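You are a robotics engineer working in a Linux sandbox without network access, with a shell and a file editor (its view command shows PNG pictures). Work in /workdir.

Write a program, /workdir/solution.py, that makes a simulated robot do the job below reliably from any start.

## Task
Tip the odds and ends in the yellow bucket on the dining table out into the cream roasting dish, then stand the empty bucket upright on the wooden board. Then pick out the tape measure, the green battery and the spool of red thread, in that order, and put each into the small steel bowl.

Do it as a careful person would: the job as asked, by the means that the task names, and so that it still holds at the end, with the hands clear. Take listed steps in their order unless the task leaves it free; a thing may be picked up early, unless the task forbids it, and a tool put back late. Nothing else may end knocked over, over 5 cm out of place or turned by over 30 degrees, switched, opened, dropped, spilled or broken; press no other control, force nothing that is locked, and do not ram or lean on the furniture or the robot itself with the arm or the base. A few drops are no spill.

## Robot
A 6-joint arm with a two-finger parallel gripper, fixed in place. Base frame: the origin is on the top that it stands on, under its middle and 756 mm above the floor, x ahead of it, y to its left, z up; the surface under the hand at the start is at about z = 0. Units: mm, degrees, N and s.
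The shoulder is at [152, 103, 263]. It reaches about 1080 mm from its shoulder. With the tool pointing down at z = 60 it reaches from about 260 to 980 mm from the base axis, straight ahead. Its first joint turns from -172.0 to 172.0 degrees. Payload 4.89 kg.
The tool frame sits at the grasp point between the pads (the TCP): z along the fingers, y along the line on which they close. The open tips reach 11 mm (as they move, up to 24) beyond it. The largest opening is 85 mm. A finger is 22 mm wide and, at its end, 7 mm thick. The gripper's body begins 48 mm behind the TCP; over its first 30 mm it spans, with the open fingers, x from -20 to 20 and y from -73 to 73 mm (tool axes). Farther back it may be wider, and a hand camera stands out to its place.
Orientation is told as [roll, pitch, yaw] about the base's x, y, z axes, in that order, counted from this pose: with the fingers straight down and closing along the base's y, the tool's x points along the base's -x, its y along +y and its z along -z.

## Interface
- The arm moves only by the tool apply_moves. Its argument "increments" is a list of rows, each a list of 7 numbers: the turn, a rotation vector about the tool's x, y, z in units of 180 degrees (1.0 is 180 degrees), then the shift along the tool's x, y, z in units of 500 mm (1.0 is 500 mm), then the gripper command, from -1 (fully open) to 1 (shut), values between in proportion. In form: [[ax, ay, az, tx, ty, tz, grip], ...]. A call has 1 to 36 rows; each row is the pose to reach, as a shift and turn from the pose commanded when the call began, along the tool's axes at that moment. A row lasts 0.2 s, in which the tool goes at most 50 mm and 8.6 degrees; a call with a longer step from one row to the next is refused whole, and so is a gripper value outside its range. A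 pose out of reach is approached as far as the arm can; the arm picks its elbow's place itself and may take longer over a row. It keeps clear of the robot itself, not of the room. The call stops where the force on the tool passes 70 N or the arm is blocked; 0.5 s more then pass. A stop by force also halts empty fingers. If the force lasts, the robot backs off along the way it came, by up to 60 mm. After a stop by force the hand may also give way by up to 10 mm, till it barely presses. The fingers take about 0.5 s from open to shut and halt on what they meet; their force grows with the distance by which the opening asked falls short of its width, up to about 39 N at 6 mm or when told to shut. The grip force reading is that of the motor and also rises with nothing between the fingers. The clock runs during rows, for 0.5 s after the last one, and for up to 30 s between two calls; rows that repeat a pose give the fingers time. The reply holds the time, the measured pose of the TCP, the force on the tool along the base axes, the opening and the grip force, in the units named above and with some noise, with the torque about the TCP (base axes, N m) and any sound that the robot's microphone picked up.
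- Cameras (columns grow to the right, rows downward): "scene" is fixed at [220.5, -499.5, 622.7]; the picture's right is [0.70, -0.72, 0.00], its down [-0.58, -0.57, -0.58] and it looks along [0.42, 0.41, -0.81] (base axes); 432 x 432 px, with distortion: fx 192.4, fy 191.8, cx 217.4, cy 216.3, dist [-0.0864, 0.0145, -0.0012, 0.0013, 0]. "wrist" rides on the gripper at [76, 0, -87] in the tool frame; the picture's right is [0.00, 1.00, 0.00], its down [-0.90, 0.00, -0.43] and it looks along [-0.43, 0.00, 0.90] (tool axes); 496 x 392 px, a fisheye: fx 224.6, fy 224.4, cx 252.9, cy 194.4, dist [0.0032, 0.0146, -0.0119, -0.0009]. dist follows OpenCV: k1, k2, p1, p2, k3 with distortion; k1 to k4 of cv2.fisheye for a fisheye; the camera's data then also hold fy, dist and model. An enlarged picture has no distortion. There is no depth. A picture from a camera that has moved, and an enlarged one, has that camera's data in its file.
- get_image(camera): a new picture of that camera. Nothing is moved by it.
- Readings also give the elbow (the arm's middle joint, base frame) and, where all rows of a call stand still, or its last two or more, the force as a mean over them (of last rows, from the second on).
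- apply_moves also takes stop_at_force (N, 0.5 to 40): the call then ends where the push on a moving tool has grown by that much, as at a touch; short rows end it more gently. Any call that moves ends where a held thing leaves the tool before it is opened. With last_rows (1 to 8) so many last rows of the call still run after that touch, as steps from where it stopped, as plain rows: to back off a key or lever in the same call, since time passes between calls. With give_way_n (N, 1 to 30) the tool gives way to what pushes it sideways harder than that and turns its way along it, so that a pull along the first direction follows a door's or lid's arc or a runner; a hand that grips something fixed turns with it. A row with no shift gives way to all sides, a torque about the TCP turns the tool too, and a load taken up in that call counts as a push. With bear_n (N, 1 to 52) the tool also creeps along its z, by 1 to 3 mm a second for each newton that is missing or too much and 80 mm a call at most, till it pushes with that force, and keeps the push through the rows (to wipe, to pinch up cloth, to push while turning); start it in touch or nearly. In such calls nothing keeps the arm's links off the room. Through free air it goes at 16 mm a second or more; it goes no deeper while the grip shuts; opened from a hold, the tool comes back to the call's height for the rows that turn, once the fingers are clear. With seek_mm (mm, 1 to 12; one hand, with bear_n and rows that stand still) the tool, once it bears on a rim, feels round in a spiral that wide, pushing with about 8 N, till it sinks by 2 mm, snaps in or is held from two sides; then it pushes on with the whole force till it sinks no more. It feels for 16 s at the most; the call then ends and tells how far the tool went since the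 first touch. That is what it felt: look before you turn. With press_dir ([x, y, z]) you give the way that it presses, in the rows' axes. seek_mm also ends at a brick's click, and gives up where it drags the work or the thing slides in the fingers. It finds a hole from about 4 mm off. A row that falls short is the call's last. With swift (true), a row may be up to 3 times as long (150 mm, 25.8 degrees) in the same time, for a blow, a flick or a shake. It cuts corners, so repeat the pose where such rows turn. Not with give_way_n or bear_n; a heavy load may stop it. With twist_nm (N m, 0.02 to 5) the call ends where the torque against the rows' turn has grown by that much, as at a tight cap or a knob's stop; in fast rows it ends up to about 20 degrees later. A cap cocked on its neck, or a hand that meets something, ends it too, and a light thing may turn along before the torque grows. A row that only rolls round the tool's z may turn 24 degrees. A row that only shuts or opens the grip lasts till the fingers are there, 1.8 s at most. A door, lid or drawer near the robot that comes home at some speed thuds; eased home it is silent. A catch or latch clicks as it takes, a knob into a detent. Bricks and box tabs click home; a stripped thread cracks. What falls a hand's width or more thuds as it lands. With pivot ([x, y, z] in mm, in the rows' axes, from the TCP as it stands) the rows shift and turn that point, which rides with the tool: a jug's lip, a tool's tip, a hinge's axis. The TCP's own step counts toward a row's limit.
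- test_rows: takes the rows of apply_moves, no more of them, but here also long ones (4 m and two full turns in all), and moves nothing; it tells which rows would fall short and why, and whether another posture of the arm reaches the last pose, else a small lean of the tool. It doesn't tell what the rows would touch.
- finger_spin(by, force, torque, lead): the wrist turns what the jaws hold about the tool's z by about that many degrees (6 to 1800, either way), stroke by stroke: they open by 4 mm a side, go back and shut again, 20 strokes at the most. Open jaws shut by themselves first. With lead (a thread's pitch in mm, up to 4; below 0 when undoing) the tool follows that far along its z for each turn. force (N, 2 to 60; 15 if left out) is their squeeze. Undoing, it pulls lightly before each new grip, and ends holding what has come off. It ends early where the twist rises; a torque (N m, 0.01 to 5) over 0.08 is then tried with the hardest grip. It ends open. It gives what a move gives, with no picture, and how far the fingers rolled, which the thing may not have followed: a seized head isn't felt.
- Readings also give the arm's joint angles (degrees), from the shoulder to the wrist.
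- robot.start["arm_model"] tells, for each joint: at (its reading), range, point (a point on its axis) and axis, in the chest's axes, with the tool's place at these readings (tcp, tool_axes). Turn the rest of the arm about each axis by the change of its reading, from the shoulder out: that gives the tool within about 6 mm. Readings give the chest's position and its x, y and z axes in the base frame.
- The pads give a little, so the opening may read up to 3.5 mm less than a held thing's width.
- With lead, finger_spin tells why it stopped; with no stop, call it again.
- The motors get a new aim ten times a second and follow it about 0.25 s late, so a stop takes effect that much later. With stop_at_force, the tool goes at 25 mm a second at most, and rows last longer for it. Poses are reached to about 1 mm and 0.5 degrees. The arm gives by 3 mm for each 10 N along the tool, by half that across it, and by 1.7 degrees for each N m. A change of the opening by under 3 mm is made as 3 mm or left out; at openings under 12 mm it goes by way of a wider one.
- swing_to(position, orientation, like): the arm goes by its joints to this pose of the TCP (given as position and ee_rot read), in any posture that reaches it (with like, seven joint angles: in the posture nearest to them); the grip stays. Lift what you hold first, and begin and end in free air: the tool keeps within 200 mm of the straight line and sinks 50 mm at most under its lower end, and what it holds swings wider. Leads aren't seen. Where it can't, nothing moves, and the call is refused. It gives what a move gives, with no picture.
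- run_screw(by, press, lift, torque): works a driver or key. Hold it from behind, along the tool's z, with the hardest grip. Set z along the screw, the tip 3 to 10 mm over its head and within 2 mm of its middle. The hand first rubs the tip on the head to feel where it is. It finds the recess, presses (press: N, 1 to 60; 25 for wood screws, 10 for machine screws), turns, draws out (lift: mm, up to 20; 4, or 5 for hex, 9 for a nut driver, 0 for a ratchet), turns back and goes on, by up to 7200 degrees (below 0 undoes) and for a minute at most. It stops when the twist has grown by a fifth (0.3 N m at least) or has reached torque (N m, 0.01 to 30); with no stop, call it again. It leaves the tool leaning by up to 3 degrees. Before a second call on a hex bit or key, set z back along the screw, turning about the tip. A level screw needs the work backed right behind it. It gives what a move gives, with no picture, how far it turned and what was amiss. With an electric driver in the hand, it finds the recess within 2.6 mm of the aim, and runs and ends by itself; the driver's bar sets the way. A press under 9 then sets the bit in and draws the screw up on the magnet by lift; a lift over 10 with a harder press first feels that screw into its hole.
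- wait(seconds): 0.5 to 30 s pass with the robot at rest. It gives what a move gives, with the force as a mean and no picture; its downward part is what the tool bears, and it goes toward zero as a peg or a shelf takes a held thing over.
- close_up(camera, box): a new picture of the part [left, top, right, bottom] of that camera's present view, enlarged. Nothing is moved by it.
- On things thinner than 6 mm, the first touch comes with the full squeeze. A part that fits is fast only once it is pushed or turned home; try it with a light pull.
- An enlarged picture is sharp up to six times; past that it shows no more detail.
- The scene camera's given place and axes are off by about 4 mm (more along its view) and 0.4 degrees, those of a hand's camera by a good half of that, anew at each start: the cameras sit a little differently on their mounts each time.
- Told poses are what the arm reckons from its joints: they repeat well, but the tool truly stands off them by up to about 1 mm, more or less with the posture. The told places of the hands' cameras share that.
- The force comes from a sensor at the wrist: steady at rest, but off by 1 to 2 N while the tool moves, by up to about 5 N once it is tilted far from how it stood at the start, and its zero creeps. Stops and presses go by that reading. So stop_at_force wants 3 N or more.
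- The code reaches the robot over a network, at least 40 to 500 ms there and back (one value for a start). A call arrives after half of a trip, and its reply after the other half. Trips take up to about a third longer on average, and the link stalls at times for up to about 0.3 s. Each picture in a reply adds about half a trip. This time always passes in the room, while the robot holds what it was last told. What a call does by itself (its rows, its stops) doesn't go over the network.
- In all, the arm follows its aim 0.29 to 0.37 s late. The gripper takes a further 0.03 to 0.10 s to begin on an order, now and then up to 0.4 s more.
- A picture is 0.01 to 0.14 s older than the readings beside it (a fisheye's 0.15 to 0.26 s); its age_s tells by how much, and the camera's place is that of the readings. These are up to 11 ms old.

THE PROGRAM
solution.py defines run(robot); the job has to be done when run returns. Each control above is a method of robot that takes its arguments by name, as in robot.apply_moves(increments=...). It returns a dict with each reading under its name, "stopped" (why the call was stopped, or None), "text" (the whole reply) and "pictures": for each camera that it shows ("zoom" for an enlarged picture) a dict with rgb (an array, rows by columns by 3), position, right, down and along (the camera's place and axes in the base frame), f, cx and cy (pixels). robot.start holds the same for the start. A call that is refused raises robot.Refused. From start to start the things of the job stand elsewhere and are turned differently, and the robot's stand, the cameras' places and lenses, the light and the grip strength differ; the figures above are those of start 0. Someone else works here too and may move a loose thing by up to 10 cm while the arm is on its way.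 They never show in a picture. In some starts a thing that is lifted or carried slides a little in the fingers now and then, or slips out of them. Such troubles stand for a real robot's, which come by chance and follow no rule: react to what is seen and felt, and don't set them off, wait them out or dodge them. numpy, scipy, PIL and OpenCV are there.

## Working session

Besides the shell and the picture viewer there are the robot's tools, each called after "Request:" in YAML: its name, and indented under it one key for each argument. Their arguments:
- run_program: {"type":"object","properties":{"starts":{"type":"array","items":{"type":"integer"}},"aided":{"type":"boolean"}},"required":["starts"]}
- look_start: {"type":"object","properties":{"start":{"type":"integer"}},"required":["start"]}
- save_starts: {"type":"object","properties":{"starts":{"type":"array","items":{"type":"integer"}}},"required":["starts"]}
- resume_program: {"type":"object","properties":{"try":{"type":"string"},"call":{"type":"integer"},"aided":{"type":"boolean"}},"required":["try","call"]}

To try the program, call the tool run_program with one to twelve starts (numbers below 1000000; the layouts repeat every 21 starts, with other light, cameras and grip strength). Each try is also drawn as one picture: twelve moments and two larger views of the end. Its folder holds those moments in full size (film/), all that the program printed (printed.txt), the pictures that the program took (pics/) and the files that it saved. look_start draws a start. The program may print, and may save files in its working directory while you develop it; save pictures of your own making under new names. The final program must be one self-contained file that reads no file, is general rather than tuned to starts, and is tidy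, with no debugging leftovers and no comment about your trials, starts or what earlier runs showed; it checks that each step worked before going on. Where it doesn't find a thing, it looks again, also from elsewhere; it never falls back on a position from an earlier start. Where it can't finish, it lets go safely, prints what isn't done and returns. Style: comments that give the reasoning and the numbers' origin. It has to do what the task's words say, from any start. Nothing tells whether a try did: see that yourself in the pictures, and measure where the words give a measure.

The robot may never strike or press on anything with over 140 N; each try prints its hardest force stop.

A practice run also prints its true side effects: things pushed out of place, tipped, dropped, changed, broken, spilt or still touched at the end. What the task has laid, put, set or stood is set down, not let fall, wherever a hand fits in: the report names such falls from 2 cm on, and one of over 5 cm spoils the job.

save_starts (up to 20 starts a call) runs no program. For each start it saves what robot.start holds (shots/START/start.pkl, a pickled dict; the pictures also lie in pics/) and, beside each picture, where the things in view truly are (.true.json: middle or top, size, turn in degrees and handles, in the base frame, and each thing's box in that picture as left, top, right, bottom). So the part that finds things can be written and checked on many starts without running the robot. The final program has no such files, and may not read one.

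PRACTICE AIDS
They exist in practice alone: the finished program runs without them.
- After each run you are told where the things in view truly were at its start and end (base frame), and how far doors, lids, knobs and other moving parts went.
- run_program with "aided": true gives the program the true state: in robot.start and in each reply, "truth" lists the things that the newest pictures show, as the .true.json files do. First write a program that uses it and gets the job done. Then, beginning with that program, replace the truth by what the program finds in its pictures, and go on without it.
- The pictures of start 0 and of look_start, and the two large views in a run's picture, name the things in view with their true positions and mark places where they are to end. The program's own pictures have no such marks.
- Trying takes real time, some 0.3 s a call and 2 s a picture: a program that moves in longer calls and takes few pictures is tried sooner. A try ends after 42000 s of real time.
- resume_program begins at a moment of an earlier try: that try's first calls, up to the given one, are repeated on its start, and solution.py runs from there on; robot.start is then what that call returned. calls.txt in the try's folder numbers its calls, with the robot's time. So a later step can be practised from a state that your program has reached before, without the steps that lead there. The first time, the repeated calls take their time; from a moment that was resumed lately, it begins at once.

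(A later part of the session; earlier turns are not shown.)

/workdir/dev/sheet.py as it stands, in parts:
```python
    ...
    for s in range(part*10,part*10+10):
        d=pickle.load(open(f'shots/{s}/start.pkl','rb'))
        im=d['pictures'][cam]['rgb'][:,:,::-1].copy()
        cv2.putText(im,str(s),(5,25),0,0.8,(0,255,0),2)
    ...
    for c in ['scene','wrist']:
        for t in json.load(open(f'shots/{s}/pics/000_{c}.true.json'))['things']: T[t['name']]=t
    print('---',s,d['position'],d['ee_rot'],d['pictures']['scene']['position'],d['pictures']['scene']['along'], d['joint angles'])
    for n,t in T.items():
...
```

View /workdir/dev/sheet_scene0.png

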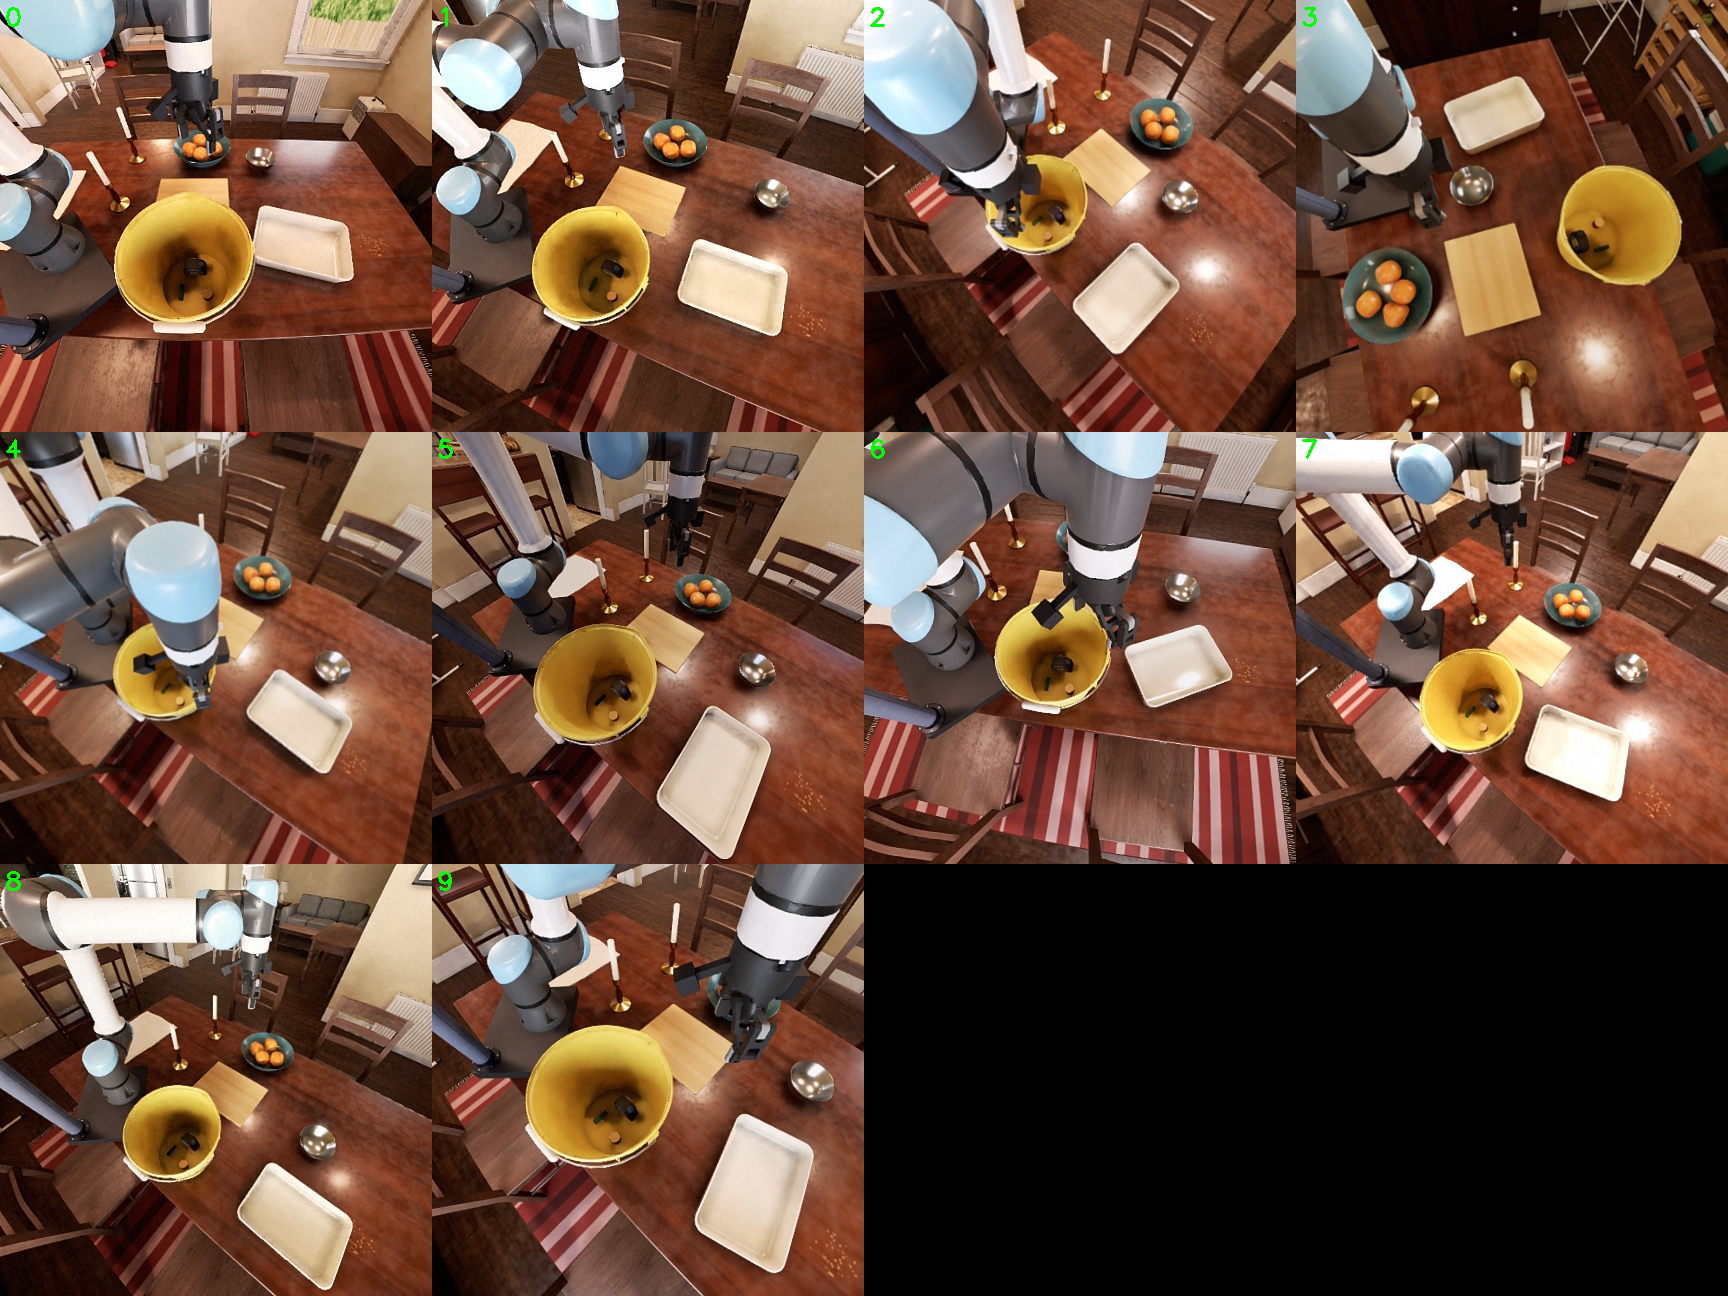

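View /workdir/dev/sheet_scene1.png

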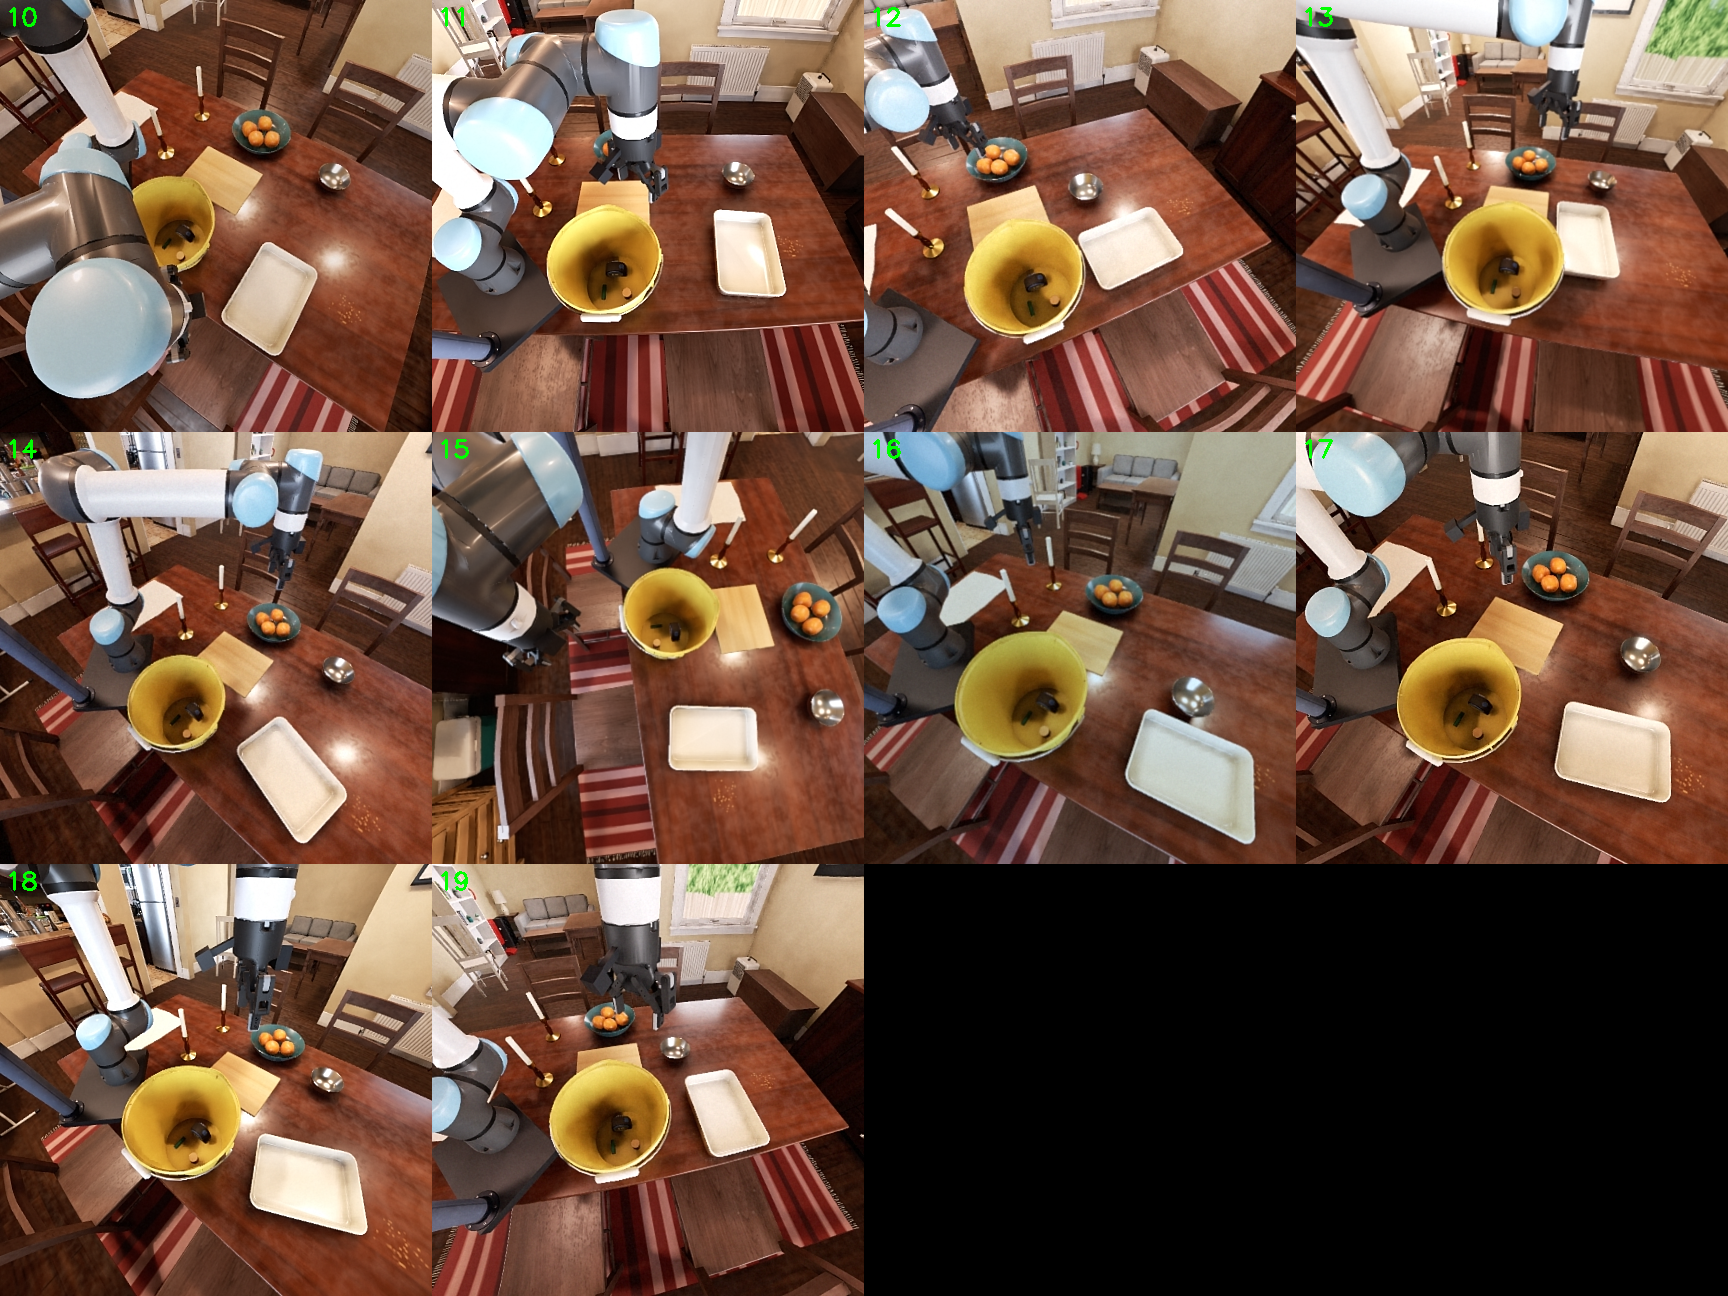

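View /workdir/dev/sheet_wrist0.png

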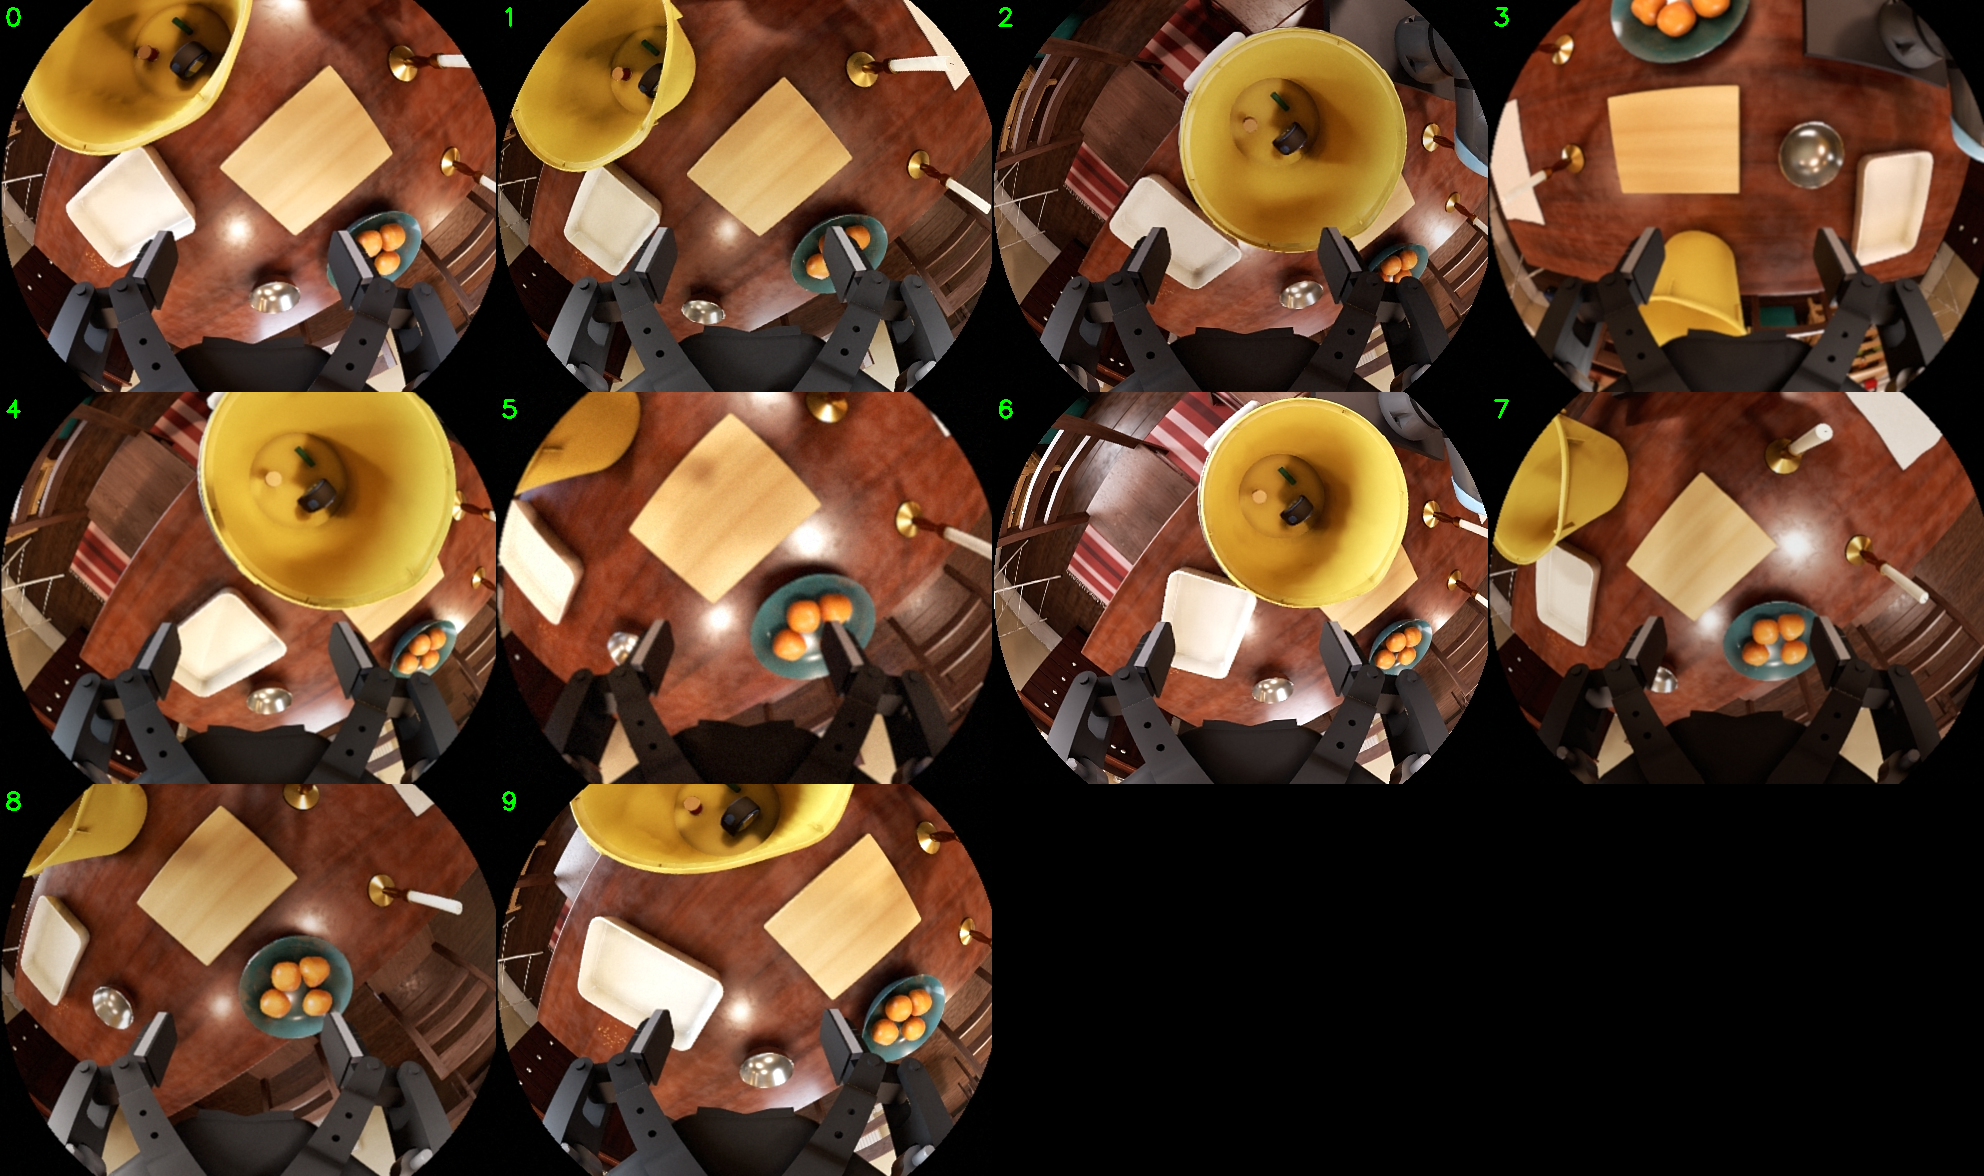

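Request:
save_starts:
  starts: [20,21,22,23,24,25,26,27,28,29,30,31,32,33,34,35,36,37,38,39]

```text
shots/20: start.pkl, pics/000_scene.true.json, pics/000_wrist.true.json
shots/21: start.pkl, pics/000_scene.true.json, pics/000_wrist.true.json
shots/22: start.pkl, pics/000_scene.true.json, pics/000_wrist.true.json
shots/23: start.pkl, pics/000_scene.true.json, pics/000_wrist.true.json
shots/24: start.pkl, pics/000_scene.true.json, pics/000_wrist.true.json
shots/25: start.pkl, pics/000_scene.true.json, pics/000_wrist.true.json
shots/26: start.pkl, pics/000_scene.true.json, pics/000_wrist.true.json
shots/27: start.pkl, pics/000_scene.true.json, pics/000_wrist.true.json
shots/28: start.pkl, pics/000_scene.true.json, pics/000_wrist.true.json
shots/29: start.pkl, pics/000_scene.true.json, pics/000_wrist.true.json
shots/30: start.pkl, pics/000_scene.true.json, pics/000_wrist.true.json
shots/31: start.pkl, pics/000_scene.true.json, pics/000_wrist.true.json
shots/32: start.pkl, pics/000_scene.true.json, pics/000_wrist.true.json
shots/33: start.pkl, pics/000_scene.true.json, pics/000_wrist.true.json
shots/34: start.pkl, pics/000_scene.true.json, pics/000_wrist.true.json
shots/35: start.pkl, pics/000_scene.true.json, pics/000_wrist.true.json
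shots/36: start.pkl, pics/000_scene.true.json, pics/000_wrist.true.json
shots/37: start.pkl, pics/000_scene.true.json, pics/000_wrist.true.json
shots/38: start.pkl, pics/000_scene.true.json, pics/000_wrist.true.json
shots/39: start.pkl, pics/000_scene.true.json, pics/000_wrist.true.json
```

```bash
cd /workdir; cat > dev/sheet2.py <<'E'
import pickle, numpy as np, cv2, json
for s in list(range(20,40)):
    d=pickle.load(open(f'shots/{s}/start.pkl','rb'))
    T={}
    for c in ['scene','wrist']:
        for t in json.load(open(f'shots/{s}/pics/000_{c}.true.json'))['things']: T[t['name']]=t
    print('---',s,d['position'],d['pictures']['scene']['position'],d['pictures']['scene']['f'],d['pictures']['wrist']['f'], d['pictures']['wrist']['rgb'].shape)
    print('   ',[(n,t['centre'][:2],t.get('yaw')) for n,t in T.items() if n in('bucket','roasting dish','bread board','prep bowl')])
ims=[]
for s in range(20,32):
    d=pickle.load(open(f'shots/{s}/start.pkl','rb'))
    im=d['pictures']['scene']['rgb'][:,:,::-1].copy()
    cv2.putText(im,str(s),(5,25),0,0.8,(0,255,0),2)
    ims.append(im)
cv2.imwrite(f'dev/sheet.png',np.vstack([np.hstack(ims[i*4:i*4+4]) for i in range(3)]))
E
python3 dev/sheet2.py
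```

```text
--- 20 [210.5, -478.0, 403.2] [ 400.  -499.6  782.6] 207.4 224.6 (392, 496, 3)
    [('bucket', [339.0, -297.0], -45.0), ('roasting dish', [638.0, -477.0], 51.0), ('bread board', [559.0, -35.0], 45.0), ('prep bowl', [931.0, -310.0], 116.0)]
--- 21 [484.5, -35.9, 422.9] [ 400.1 -499.4  782.7] 216.4 224.6 (392, 496, 3)
    [('bucket', [304.0, -332.0], -45.0), ('roasting dish', [642.0, -495.0], 29.0), ('bread board', [523.0, -71.0], 45.0), ('prep bowl', [893.0, -133.0], 13.0)]
--- 22 [503.8, -314.2, 414.7] [ 220.6 -499.5  782.7] 218.6 224.6 (392, 496, 3)
    [('bucket', [340.0, -297.0], -45.0), ('roasting dish', [706.0, -469.0], -134.0), ('bread board', [559.0, -35.0], 45.0), ('prep bowl', [1030.0, -232.0], 114.0)]
--- 23 [569.3, -147.6, 386.6] [ 400.  -499.5  782.6] 195.4 224.6 (392, 496, 3)
    [('bucket', [269.0, -297.0], -45.0), ('roasting dish', [552.0, -551.0], -45.0), ('bread board', [488.0, -35.0], 45.0), ('prep bowl', [766.0, -187.0], -111.0)]
--- 24 [370.6, -230.7, 338.8] [ 400.3 -499.6  782.5] 193.6 224.6 (392, 496, 3)
    [('bucket', [670.0, -450.0], 90.0), ('roasting dish', [487.0, 80.0], -80.0), ('bread board', [330.0, -480.0], -180.0), ('prep bowl', [347.0, -181.0], -152.0)]
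--- 25 [461.3, -431.9, 332.3] [ -16.7 -178.5  849.1] 235.5 224.6 (392, 496, 3)
    [('bucket', [304.0, -262.0], -45.0), ('roasting dish', [702.0, -459.0], -140.0), ('bread board', [523.0, 0.0], 45.0), ('prep bowl', [896.0, -309.0], 179.0)]
--- 26 [371.4, -385.0, 368.4] [ 220.3 -649.6  782.6] 254.8 224.6 (392, 496, 3)
    [('bucket', [304.0, -332.0], -45.0), ('roasting dish', [587.0, -587.0], -45.0), ('bread board', [523.0, -71.0], 45.0), ('prep bowl', [839.0, -304.0], 54.0)]
--- 27 [578.3, 139.1, 390.5] [ 400.2 -499.3  782.7] 218.5 224.6 (392, 496, 3)
    [('bucket', [304.0, -262.0], -45.0), ('roasting dish', [644.0, -467.0], 72.0), ('bread board', [523.0, 0.0], 45.0), ('prep bowl', [890.0, -257.0], -145.0)]
--- 28 [390.2, -328.6, 398.2] [ 399.9 -499.6  622.6] 187.2 224.6 (392, 496, 3)
    [('bucket', [304.0, -332.0], -45.0), ('roasting dish', [620.0, -503.0], -118.0), ('bread board', [523.0, -71.0], 45.0), ('prep bowl', [918.0, -236.0], 107.0)]
--- 29 [201.3, -523.0, 395.9] [ 399.9 -499.6  782.5] 217.9 224.6 (392, 496, 3)
    [('bucket', [304.0, -262.0], -45.0), ('roasting dish', [647.0, -539.0], -137.0), ('bread board', [523.0, 0.0], 45.0), ('prep bowl', [820.0, -309.0], 155.0)]
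--- 30 [365.3, -312.3, 397.1] [ 220.5 -499.5  622.7] 225.9 224.6 (392, 496, 3)
    [('bucket', [304.0, -332.0], -45.0), ('roasting dish', [663.0, -522.0], -31.0), ('bread board', [523.0, -71.0], 45.0), ('prep bowl', [900.0, -243.0], 113.0)]
--- 31 [514.6, 18.0, 420.8] [ 220.5 -499.5  782.7] 239.3 224.6 (392, 496, 3)
    [('bucket', [304.0, -262.0], -45.0), ('roasting dish', [587.0, -516.0], -45.0), ('bread board', [523.0, 0.0], 45.0), ('prep bowl', [1001.0, -116.0], -117.0)]
--- 32 [355.6, -390.3, 381.0] [ 220.4 -499.6  622.7] 195.4 224.6 (392, 496, 3)
    [('bucket', [304.0, -262.0], -45.0), ('roasting dish', [694.0, -518.0], 129.0), ('bread board', [523.0, 0.0], 45.0), ('prep bowl', [985.0, -303.0], 3.0)]
--- 33 [480.0, -164.1, 337.9] [ 220.5 -499.6  782.7] 223.8 224.6 (392, 496, 3)
    [('bucket', [340.0, -297.0], -45.0), ('roasting dish', [608.0, -517.0], -134.0), ('bread board', [559.0, -35.0], 45.0), ('prep bowl', [791.0, -278.0], 101.0)]
--- 34 [517.9, -183.9, 342.6] [ 400.  -499.5  782.5] 196.4 224.6 (392, 496, 3)
    [('bucket', [304.0, -332.0], -45.0), ('roasting dish', [643.0, -371.0], -44.0), ('bread board', [523.0, -71.0], 45.0), ('prep bowl', [969.0, -202.0], -132.0)]
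--- 35 [386.5, -247.5, 432.3] [ 220.5 -499.8  782.6] 218.5 224.6 (392, 496, 3)
    [('bucket', [304.0, -262.0], -45.0), ('roasting dish', [637.0, -478.0], -152.0), ('bread board', [523.0, 0.0], 45.0), ('prep bowl', [973.0, -125.0], -67.0)]
--- 36 [488.0, -170.9, 395.3] [ 400.1 -499.5  782.6] 218.2 224.6 (392, 496, 3)
    [('bucket', [304.0, -262.0], -45.0), ('roasting dish', [680.0, -486.0], 124.0), ('bread board', [523.0, 0.0], 45.0), ('prep bowl', [994.0, -136.0], -33.0)]
--- 37 [90.9, -422.8, 370.5] [ 399.8 -499.5  782.7] 170.0 224.6 (392, 496, 3)
    [('bucket', [339.0, -297.0], -45.0), ('roasting dish', [690.0, -580.0], -135.0), ('bread board', [559.0, -35.0], 45.0), ('prep bowl', [818.0, -412.0], -63.0)]
--- 38 [549.3, 9.6, 342.4] [ 400.2 -499.3  622.7] 193.1 224.6 (392, 496, 3)
    [('bucket', [339.0, -297.0], -45.0), ('roasting dish', [699.0, -523.0], 57.0), ('bread board', [559.0, -35.0], 45.0), ('prep bowl', [934.0, -278.0], 61.0)]
--- 39 [182.7, -569.4, 395.9] [ 399.7 -499.9  782.6] 170.0 224.6 (392, 496, 3)
    [('bucket', [339.0, -297.0], -45.0), ('roasting dish', [672.0, -467.0], 67.0), ('bread board', [559.0, -35.0], 45.0), ('prep bowl', [928.0, -119.0], 136.0)]
```

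View /workdir/dev/sheet.png

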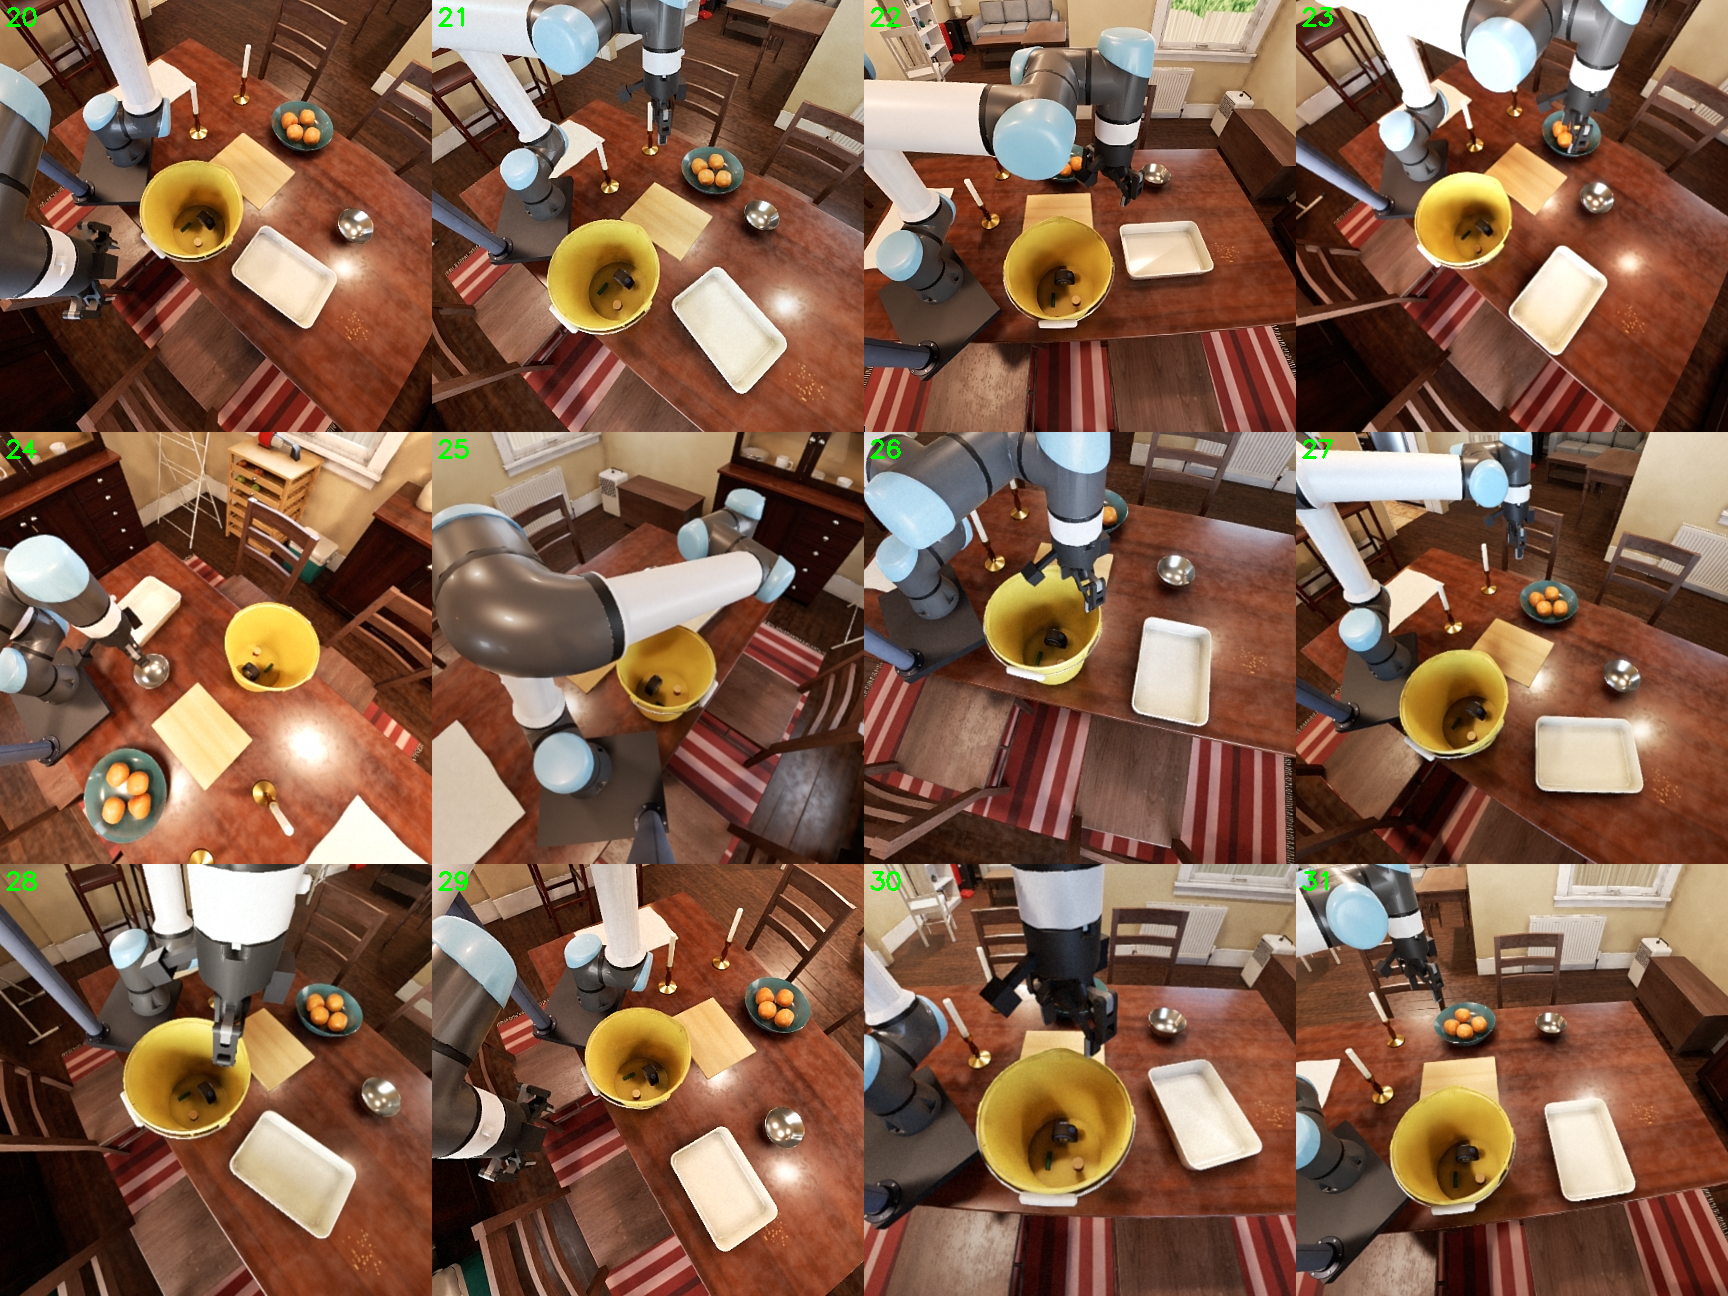

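```bash
cd /workdir; python3 - <<'E'
import pickle, numpy as np
for s in [0,3,7,15,25,37]:
    d=pickle.load(open(f'shots/{s}/start.pkl','rb'))
    m=d['arm_model']; q=np.radians(m['at'][0]); u=np.array([np.cos(q),np.sin(q),0]); v=np.array([-np.sin(q),np.cos(q),0])
    P=np.array(m['point']+[m['tcp']])-m['point'][0]
    print(s,d['chest position'],m['point'][0],m['range']); print(np.round(np.c_[P@u,P@v,P[:,2]],1).tolist())
    print(d['pictures']['wrist']['dist'],d['pictures']['wrist']['cx'],d['pictures']['wrist']['cy'])
E
cat > dev/lib0.py <<'E'
import numpy as np, cv2, pickle
from scipy.spatial.transform import Rotation as Rot
R0=np.diag([-1.,1,-1])
def rot(axis,deg):
    a=np.array(axis,float); return Rot.from_rotvec(a/np.linalg.norm(a)*np.radians(deg)).as_matrix()
def pose_of(r): return np.array(r['position'],float), Rot.from_euler('xyz',r['ee_rot'],degrees=True).as_matrix()@R0
def down(yaw): return rot([0,0,1],yaw)@R0
class Arm:
    def __init__(s,robot):
        s.robot=robot; s.r=robot.start; s.p,s.R=pose_of(s.r); s.grip=-1.0; s.n=0
    def log(s,tag=''):
        r=s.r; print(tag,'t',r['t'],'p',r['position'],'rot',r['ee_rot'],'F',r['wrist_force'],'T',r['wrist_torque'],'gap',r['finger_gap'],'gf',r['grip_force'],'q',r['joint angles'],'stop',r['stopped'])
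    def follow(s,poses,grip=None,mm=40,deg=7,hold=0,**kw):
        if grip is not None: s.grip=grip
        rows=[]; p0,Ra=s.p,s.R
        for p,R in poses:
            p=np.array(p,float); w=Rot.from_matrix(Ra.T@R).as_rotvec()
            n=max(1,int(np.ceil(max(np.linalg.norm(p-p0)/mm,np.degrees(np.linalg.norm(w))/deg))))
            for i in range(1,n+1): rows.append((p0+(p-p0)*i/n,Ra@Rot.from_rotvec(w*i/n).as_matrix()))
            p0,Ra=p,R
        rows+=[rows[-1]]*hold
        while rows:
            part,rows=rows[:30],rows[30:]
            while len(part)>1 and max(Rot.from_matrix(s.R.T@R).magnitude() for p,R in part)>2.9:
                rows.insert(0,part.pop())
            inc=[list(Rot.from_matrix(s.R.T@R).as_rotvec()/np.pi)+list(s.R.T@(p-s.p)/500)+[s.grip] for p,R in part]
            s.r=s.robot.apply_moves(increments=[[float(x) for x in r] for r in inc],**kw)
            if s.r['stopped']:
                s.p,s.R=pose_of(s.r); print('STOP',s.r['text']); return False
            s.p,s.R=part[-1]
        return True
    def go(s,p,R=None,**kw): return s.follow([(p,s.R if R is None else R)],**kw)
    def pic(s,cam='wrist',box=None,name=None):
        r=s.robot.get_image(camera=cam) if box is None else s.robot.close_up(camera=cam,box=[int(b) for b in box])
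        p=r['pictures'][cam if box is None else 'zoom']
        if name: pickle.dump(p,open(name+'.pkl','wb'))
        return p
def project(c,P):
    P=np.atleast_2d(P)-c['position']; x,y,z=P@c['right'],P@c['down'],P@c['along']
    k=c.get('dist'); m=c.get('model')
    if m=='fisheye':
        r=np.hypot(x,y)+1e-9; t=np.arctan2(r,z); td=t*(1+k[0]*t**2+k[1]*t**4+k[2]*t**6+k[3]*t**8); a,b=x/r*td,y/r*td
    else:
        a,b=x/z,y/z
        if m:
            r2=a*a+b*b; g=1+k[0]*r2+k[1]*r2**2+k[4]*r2**3
            a,b=a*g+2*k[2]*a*b+k[3]*(r2+2*a*a),b*g+k[2]*(r2+2*b*b)+2*k[3]*a*b
    return np.c_[c['cx']+c['f']*a,c['cy']+c.get('fy',c['f'])*b]
def truth(r):
    t=r['truth']
    return t
E
cat > dev/exp1.py <<'E'
def run(robot):
    a=Arm(robot)
    print(type(robot.start['truth']), str(robot.start['truth'])[:600])
    c=np.array([304,-332,0.])
    a.go([474,-192,430]); a.log()
    print(a.r.keys(), a.r['pictures'].keys() if a.r.get('pictures') else None)
    print(a.r['text'])
    # camera straight over the bucket
    R=down(-45)@rot([0,1,0],25.5)
    print(R@np.array([-0.43,0,0.9]))
    a.go(c+[0,0,560]-R@np.array([76,0,-87.]),R); a.log()
    p=a.pic(name='top')
    a.pic(box=[120,60,380,320],name='topz')
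    a.pic(box=[200,140,310,250],name='topzz')
    s=a.pic('scene',name='sc')
    for i,P in enumerate([[205,-431,245],[400,-428,245],[400,-236,255],[208,-236,245]]):
        u,v=project(s,P)[0]; a.pic('scene',box=[u-36,v-36,u+36,v+36],name=f'sc{i}')
    # side view of the bucket
    R=down(180)@rot([0,1,0],-35)
    print(R[:,2])
    a.go([560,-332,450],down(-90)); a.log()
    a.pic(name='s0')
    a.go([560,-332,450],down(0)@rot([0,1,0],0)); a.log()
    a.go([500,-332,250],down(0)@rot([0,1,0],35)); a.log()
    a.pic(name='side'); a.pic(box=[100,10,400,310],name='sidez')
E
cat dev/lib0.py dev/exp1.py > solution.py; python3 -c "
exec(open('dev/lib0.py').read())
print((down(-45)@rot([0,1,0],25.5))@np.array([-0.43,0,0.9]), (down(0)@rot([0,1,0],35))[:,2])"
```

```text
0 [0.1, 0.1, 262.9] [60.0, 0.0, 0.0] [[-170.0, 170.0], [-95.0, 112.0], [0.0, 0.0], [2.0, 164.0], [-66.0, 273.0], [-170.0, 170.0], [-175.0, 175.0]]
[[0.0, 0.0, 0.0], [0.0, 138.0, 0.0], [0.0, 138.0, 0.0], [-46.4, 7.0, 422.5], [336.2, 7.0, 337.3], [336.2, 134.0, 337.3], [436.4, 133.9, 237.5], [436.8, 133.8, 95.5]]
[ 0.0032  0.0146 -0.0119 -0.0009] 252.9 194.4
3 [-0.0, -0.2, 262.9] [60.0, 0.0, 0.0] [[-170.0, 170.0], [-95.0, 112.0], [0.0, 0.0], [2.0, 164.0], [-66.0, 273.0], [-170.0, 170.0], [-175.0, 175.0]]
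[[0.0, 0.0, 0.0], [0.0, 138.0, 0.0], [0.0, 138.0, 0.0], [-104.8, 7.0, 411.9], [285.7, 7.1, 377.6], [285.7, 134.1, 377.6], [385.5, 134.0, 277.4], [385.3, 133.9, 135.3]]
[ 0.0032  0.0146 -0.0119 -0.0009] 252.9 194.4
7 [0.2, -0.0, 263.1] [60.0, 0.0, 0.0] [[-170.0, 170.0], [-95.0, 112.0], [0.0, 0.0], [2.0, 164.0], [-66.0, 273.0], [-170.0, 170.0], [-175.0, 175.0]]
[[0.0, 0.0, 0.0], [0.0, 138.0, 0.0], [0.0, 138.0, 0.0], [-133.2, 7.0, 403.6], [258.8, 6.9, 399.1], [258.9, 133.9, 399.1], [358.8, 134.0, 298.9], [358.6, 133.9, 156.9]]
[ 0.0032  0.0146 -0.0119 -0.0009] 252.9 194.4
15 [0.1, 0.0, 262.9] [60.0, 0.0, 0.0] [[-170.0, 170.0], [-95.0, 112.0], [0.0, 0.0], [2.0, 164.0], [-66.0, 273.0], [-170.0, 170.0], [-175.0, 175.0]]
[[0.0, 0.0, 0.0], [-0.0, 138.0, 0.0], [-0.0, 138.0, 0.0], [36.2, 7.0, 423.5], [426.2, 7.0, 383.5], [426.2, 134.0, 383.5], [526.2, 134.0, 283.5], [526.2, 134.0, 141.4]]
[ 0.0032  0.0146 -0.0119 -0.0009] 252.9 194.4
25 [-0.2, 0.0, 262.9] [60.0, 0.0, 0.0] [[-170.0, 170.0], [-95.0, 112.0], [0.0, 0.0], [2.0, 164.0], [-66.0, 273.0], [-170.0, 170.0], [-175.0, 175.0]]
[[0.0, 0.0, 0.0], [-0.0, 138.0, 0.0], [-0.0, 138.0, 0.0], [95.9, 7.0, 414.1], [474.2, 7.0, 311.2], [474.2, 134.0, 311.2], [574.3, 134.0, 211.2], [574.3, 134.0, 69.2]]
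[ 0.0032  0.0146 -0.0119 -0.0009] 252.9 194.4
37 [-0.0, -0.0, 263.1] [60.0, 0.0, 0.0] [[-170.0, 170.0], [-95.0, 112.0], [0.0, 0.0], [2.0, 164.0], [-66.0, 273.0], [-170.0, 170.0], [-175.0, 175.0]]
[[0.0, 0.0, 0.0], [-0.0, 138.0, 0.0], [-0.0, 138.0, 0.0], [-84.0, 7.0, 416.6], [302.2, 7.0, 349.4], [302.1, 134.0, 349.4], [402.2, 134.0, 249.5], [402.2, 133.9, 107.4]]
[ 0.0032  0.0146 -0.0119 -0.0009] 252.9 194.4
[ 4.60810984e-04 -4.60810984e-04 -9.97446528e-01] [-0.57357644  0.         -0.81915204]
```

Request:
run_program:
  starts: [0]
  aided: true

```text
start 0: the program ran to its end; ended at 13 s after 16 calls; force stops 0; side effects: none; picture: runs/003_start0/film.png
truly, at the start (base frame, mm): bucket middle [304.0, -332.0, 133.0], turned -45.0 degrees; roasting dish middle [642.0, -495.0, 30.0], turned 29.0 degrees; bread board middle [523.0, -71.0, 8.0], turned 45.0 degrees; tape measure middle [332.0, -304.0, 37.0], turned -45.0 degrees; prep bowl middle [893.0, -133.0, 30.0], turned 13.0 degrees; battery middle [255.0, -325.0, 11.0], turned -45.0 degrees; spool of thread middle [304.0, -389.0, 24.0], turned -45.0 degrees; bucket handle middle [210.0, -426.0, 238.0], turned to 93.0 degrees (shut 93.0, open -93.0); table candle middle [297.0, 127.0, 185.0], turned -45.0 degrees
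truly, at the end (base frame, mm): bucket middle [304.0, -332.0, 133.0], turned -45.0 degrees; roasting dish middle [642.0, -495.0, 30.0], turned 29.0 degrees; bread board middle [523.0, -71.0, 8.0], turned 45.0 degrees; tape measure middle [332.0, -304.0, 37.0], turned -45.0 degrees; battery middle [255.0, -325.0, 11.0], turned -45.0 degrees; spool of thread middle [304.0, -389.0, 24.0], turned -45.0 degrees; bucket handle middle [210.0, -426.0, 238.0], turned to 93.0 degrees (shut 93.0, open -93.0)
truly, parts that move: bucket handle turns from 93 (shut) to -93 (open) degrees: 93 at the start, 93 to 93 on the way, 93 at the end
<class 'list'> [{'name': 'bucket', 'centre': [304.0, -332.0, 133.0], 'size': [280.0, 276.0, 265.0], 'yaw': -45.0, 'tilt': 0, 'foot_top_z': [0.0, 265.0]}, {'name': 'roasting dish', 'centre': [642.0, -495.0, 30.0], 'size': [220.0, 320.0, 60.0], 'yaw': 29.0, 'tilt': 0, 'foot_top_z': [0.0, 60.0]}, {'name': 'bread board', 'centre': [523.0, -71.0, 8.0], 'size': [240.0, 300.0, 16.0], 'yaw': 45.0, 'tilt': 0, 'foot_top_z': [0.0, 16.0]}, {'name': 'tape measure', 'centre': [332.0, -304.0, 37.0], 'size': [72.0, 32.0, 67.0], 'yaw': -45.0, 'tilt': 1, 'foot_top_z': [4.0, 71.0]}, {'name': 'prep bowl', 'centre': [893.0, -133
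 t 1.1 p [474.0, -192.0, 430.5] rot [-0.2, -0.1, 0.1] F [0.1, 0.5, -0.5] T [-0.06, 0.02, 0.0] gap 85.2 gf 0.0 q [-41.9, -7.6, 0.0, 99.3, 91.9, 90.1, -42.0] stop None
dict_keys(['stopped', 'text', 't', 'position', 'ee_rot', 'wrist_force', 'wrist_torque', 'finger_gap', 'grip_force', 'joint angles', 'elbow', "joints allow a turn about the tool's z of", 'chest position', 'chest axes', 'truth', 'pictures']) None
t: 1.1
position: [474.0, -192.0, 430.5]
ee_rot: [-0.2, -0.1, 0.1]
wrist_force: [0.1, 0.5, -0.5]
wrist_torque: [-0.06, 0.02, 0.0]
finger_gap: 85.2
grip_force: 0.0
joint angles: [-41.9, -7.6, 0.0, 99.3, 91.9, 90.1, -42.0]
elbow: [23.0, 43.0, 684.0]
joints allow a turn about the tool's z of: [210.0, -130.0]
chest position: [0.1, 0.1, 262.9]
chest axes: [[1.0, 0.0, 0.0], [0.0, 1.0, 0.0], [0.0, 0.0, 1.0]]
[ 4.60810984e-04 -4.60810984e-04 -9.97446528e-01]
 t 3.4 p [325.8, -354.0, 448.7] rot [0.2, 25.7, -44.8] F [0.0, 1.9, 1.6] T [-0.34, -0.05, 0.1] gap 85.2 gf 0.0 q [-65.8, 6.4, 0.0, 80.3, 62.4, 98.7, -19.0] stop None
[-5.73576436e-01  7.02428547e-17 -8.19152044e-01]
 t 7.3 p [560.4, -331.8, 449.4] rot [-0.1, 0.0, -90.2] F [-0.8, -0.1, 0.0] T [0.02, -0.11, -0.01] gap 85.2 gf 0.0 q [-46.4, 12.7, 0.0, 75.2, 87.9, 90.1, 43.8] stop None
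 t 10.8 p [560.1, -331.9, 449.5] rot [0.1, 0.0, 0.2] F [-0.4, 0.2, -0.1] T [-0.02, -0.06, 0.0] gap 85.2 gf 0.1 q [-46.5, 12.7, 0.0, 75.3, 87.9, 90.0, -46.7] stop None
 t 12.7 p [499.8, -332.1, 250.2] rot [-0.3, 35.0, -0.3] F [0.1, 2.9, 1.9] T [-0.37, -0.14, 0.28] gap 85.2 gf 0.0 q [-41.4, 28.0, 0.0, 83.4, 83.8, 112.4, -35.6] stop None
```

```bash
cd /workdir; ls -R runs/003_start0 | head -70; cat runs/003_start0/calls.txt | cut -c1-200; ls; cat > dev/mont.py <<'E'
import sys,cv2,numpy as np,pickle
def mont(files,out,cols=3,size=520):
    ims=[]
    for f in files:
        im=pickle.load(open(f,'rb'))['rgb'][:,:,::-1] if f.endswith('pkl') else cv2.imread(f)
        s=size/max(im.shape[:2]); im=cv2.resize(im,None,fx=s,fy=s,interpolation=cv2.INTER_AREA if s<1 else cv2.INTER_CUBIC)
        cv2.putText(im,f.split('/')[-1][:30],(3,14),0,0.5,(0,255,0),1); ims.append(im)
    H=max(i.shape[0] for i in ims)
    ims=[np.pad(i,((0,H-i.shape[0]),(0,size-i.shape[1]),(0,0))) for i in ims]
    while len(ims)%cols: ims.append(ims[0]*0)
    cv2.imwrite(out,np.vstack([np.hstack(ims[i:i+cols]) for i in range(0,len(ims),cols)]))
if __name__=='__main__': mont(sys.argv[3:],'/workdir/dev/m.png',int(sys.argv[1]),int(sys.argv[2]))
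E
```

```text
runs/003_start0:
calls.txt
film
film.png
pics
printed.txt
s0.pkl
sc.pkl
sc0.pkl
sc1.pkl
sc2.pkl
sc3.pkl
side.pkl
sidez.pkl
solution.py
top.pkl
topz.pkl
topzz.pkl

runs/003_start0/film:
00_0s.png
01_0s.png
02_4s.png
03_4s.png
04_4s.png
05_4s.png
06_11s.png
07_11s.png
08_11s.png
09_11s.png
10_13s.png
11_13s.png

runs/003_start0/pics:
000_scene.json
000_scene.png
000_wrist.json
000_wrist.png
003_wrist.json
003_wrist.png
004_zoom.json
004_zoom.png
005_zoom.json
005_zoom.png
006_scene.json
006_scene.png
007_zoom.json
007_zoom.png
008_zoom.json
008_zoom.png
009_zoom.json
009_zoom.png
010_zoom.json
010_zoom.png
012_wrist.json
012_wrist.png
016_wrist.json
016_wrist.png
017_zoom.json
017_zoom.png
1 1.1 s apply_moves
2 3.4 s apply_moves
3 3.5 s get_image
4 3.7 s close_up
5 3.9 s close_up
6 4.1 s get_image
7 4.3 s close_up
8 4.5 s close_up
9 4.7 s close_up
10 4.9 s close_up
11 7.3 s apply_moves
12 7.4 s get_image
13 10.8 s apply_moves
14 12.7 s apply_moves
15 12.8 s get_image
16 13.0 s close_up
dev
pics
runs
shots
solution.py
start0
```

```bash
cd /workdir; R=runs/003_start0; cat $R/pics/004_zoom.json; python3 -c "
import pickle; print(pickle.load(open('$R/topz.pkl','rb'))['rgb'].shape, pickle.load(open('$R/topzz.pkl','rb'))['rgb'].shape,pickle.load(open('$R/sc0.pkl','rb'))['rgb'].shape)"; python3 dev/mont.py 3 560 $R/{top,topz,topzz,sc0,sc1,sc2,sc3,side,sidez}.pkl
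```

```text
{"position": [303.8, -332.7, 560.0], "right": [0.7052, 0.709, 0.0014], "down": [0.709, -0.7052, -0.0038], "along": [-0.0017, 0.0036, -1.0], "f": 327.0, "cx": 255.1, "cy": 258.8, "age_s": 0.214}(496, 496, 3) (496, 496, 3) (432, 432, 3)
```

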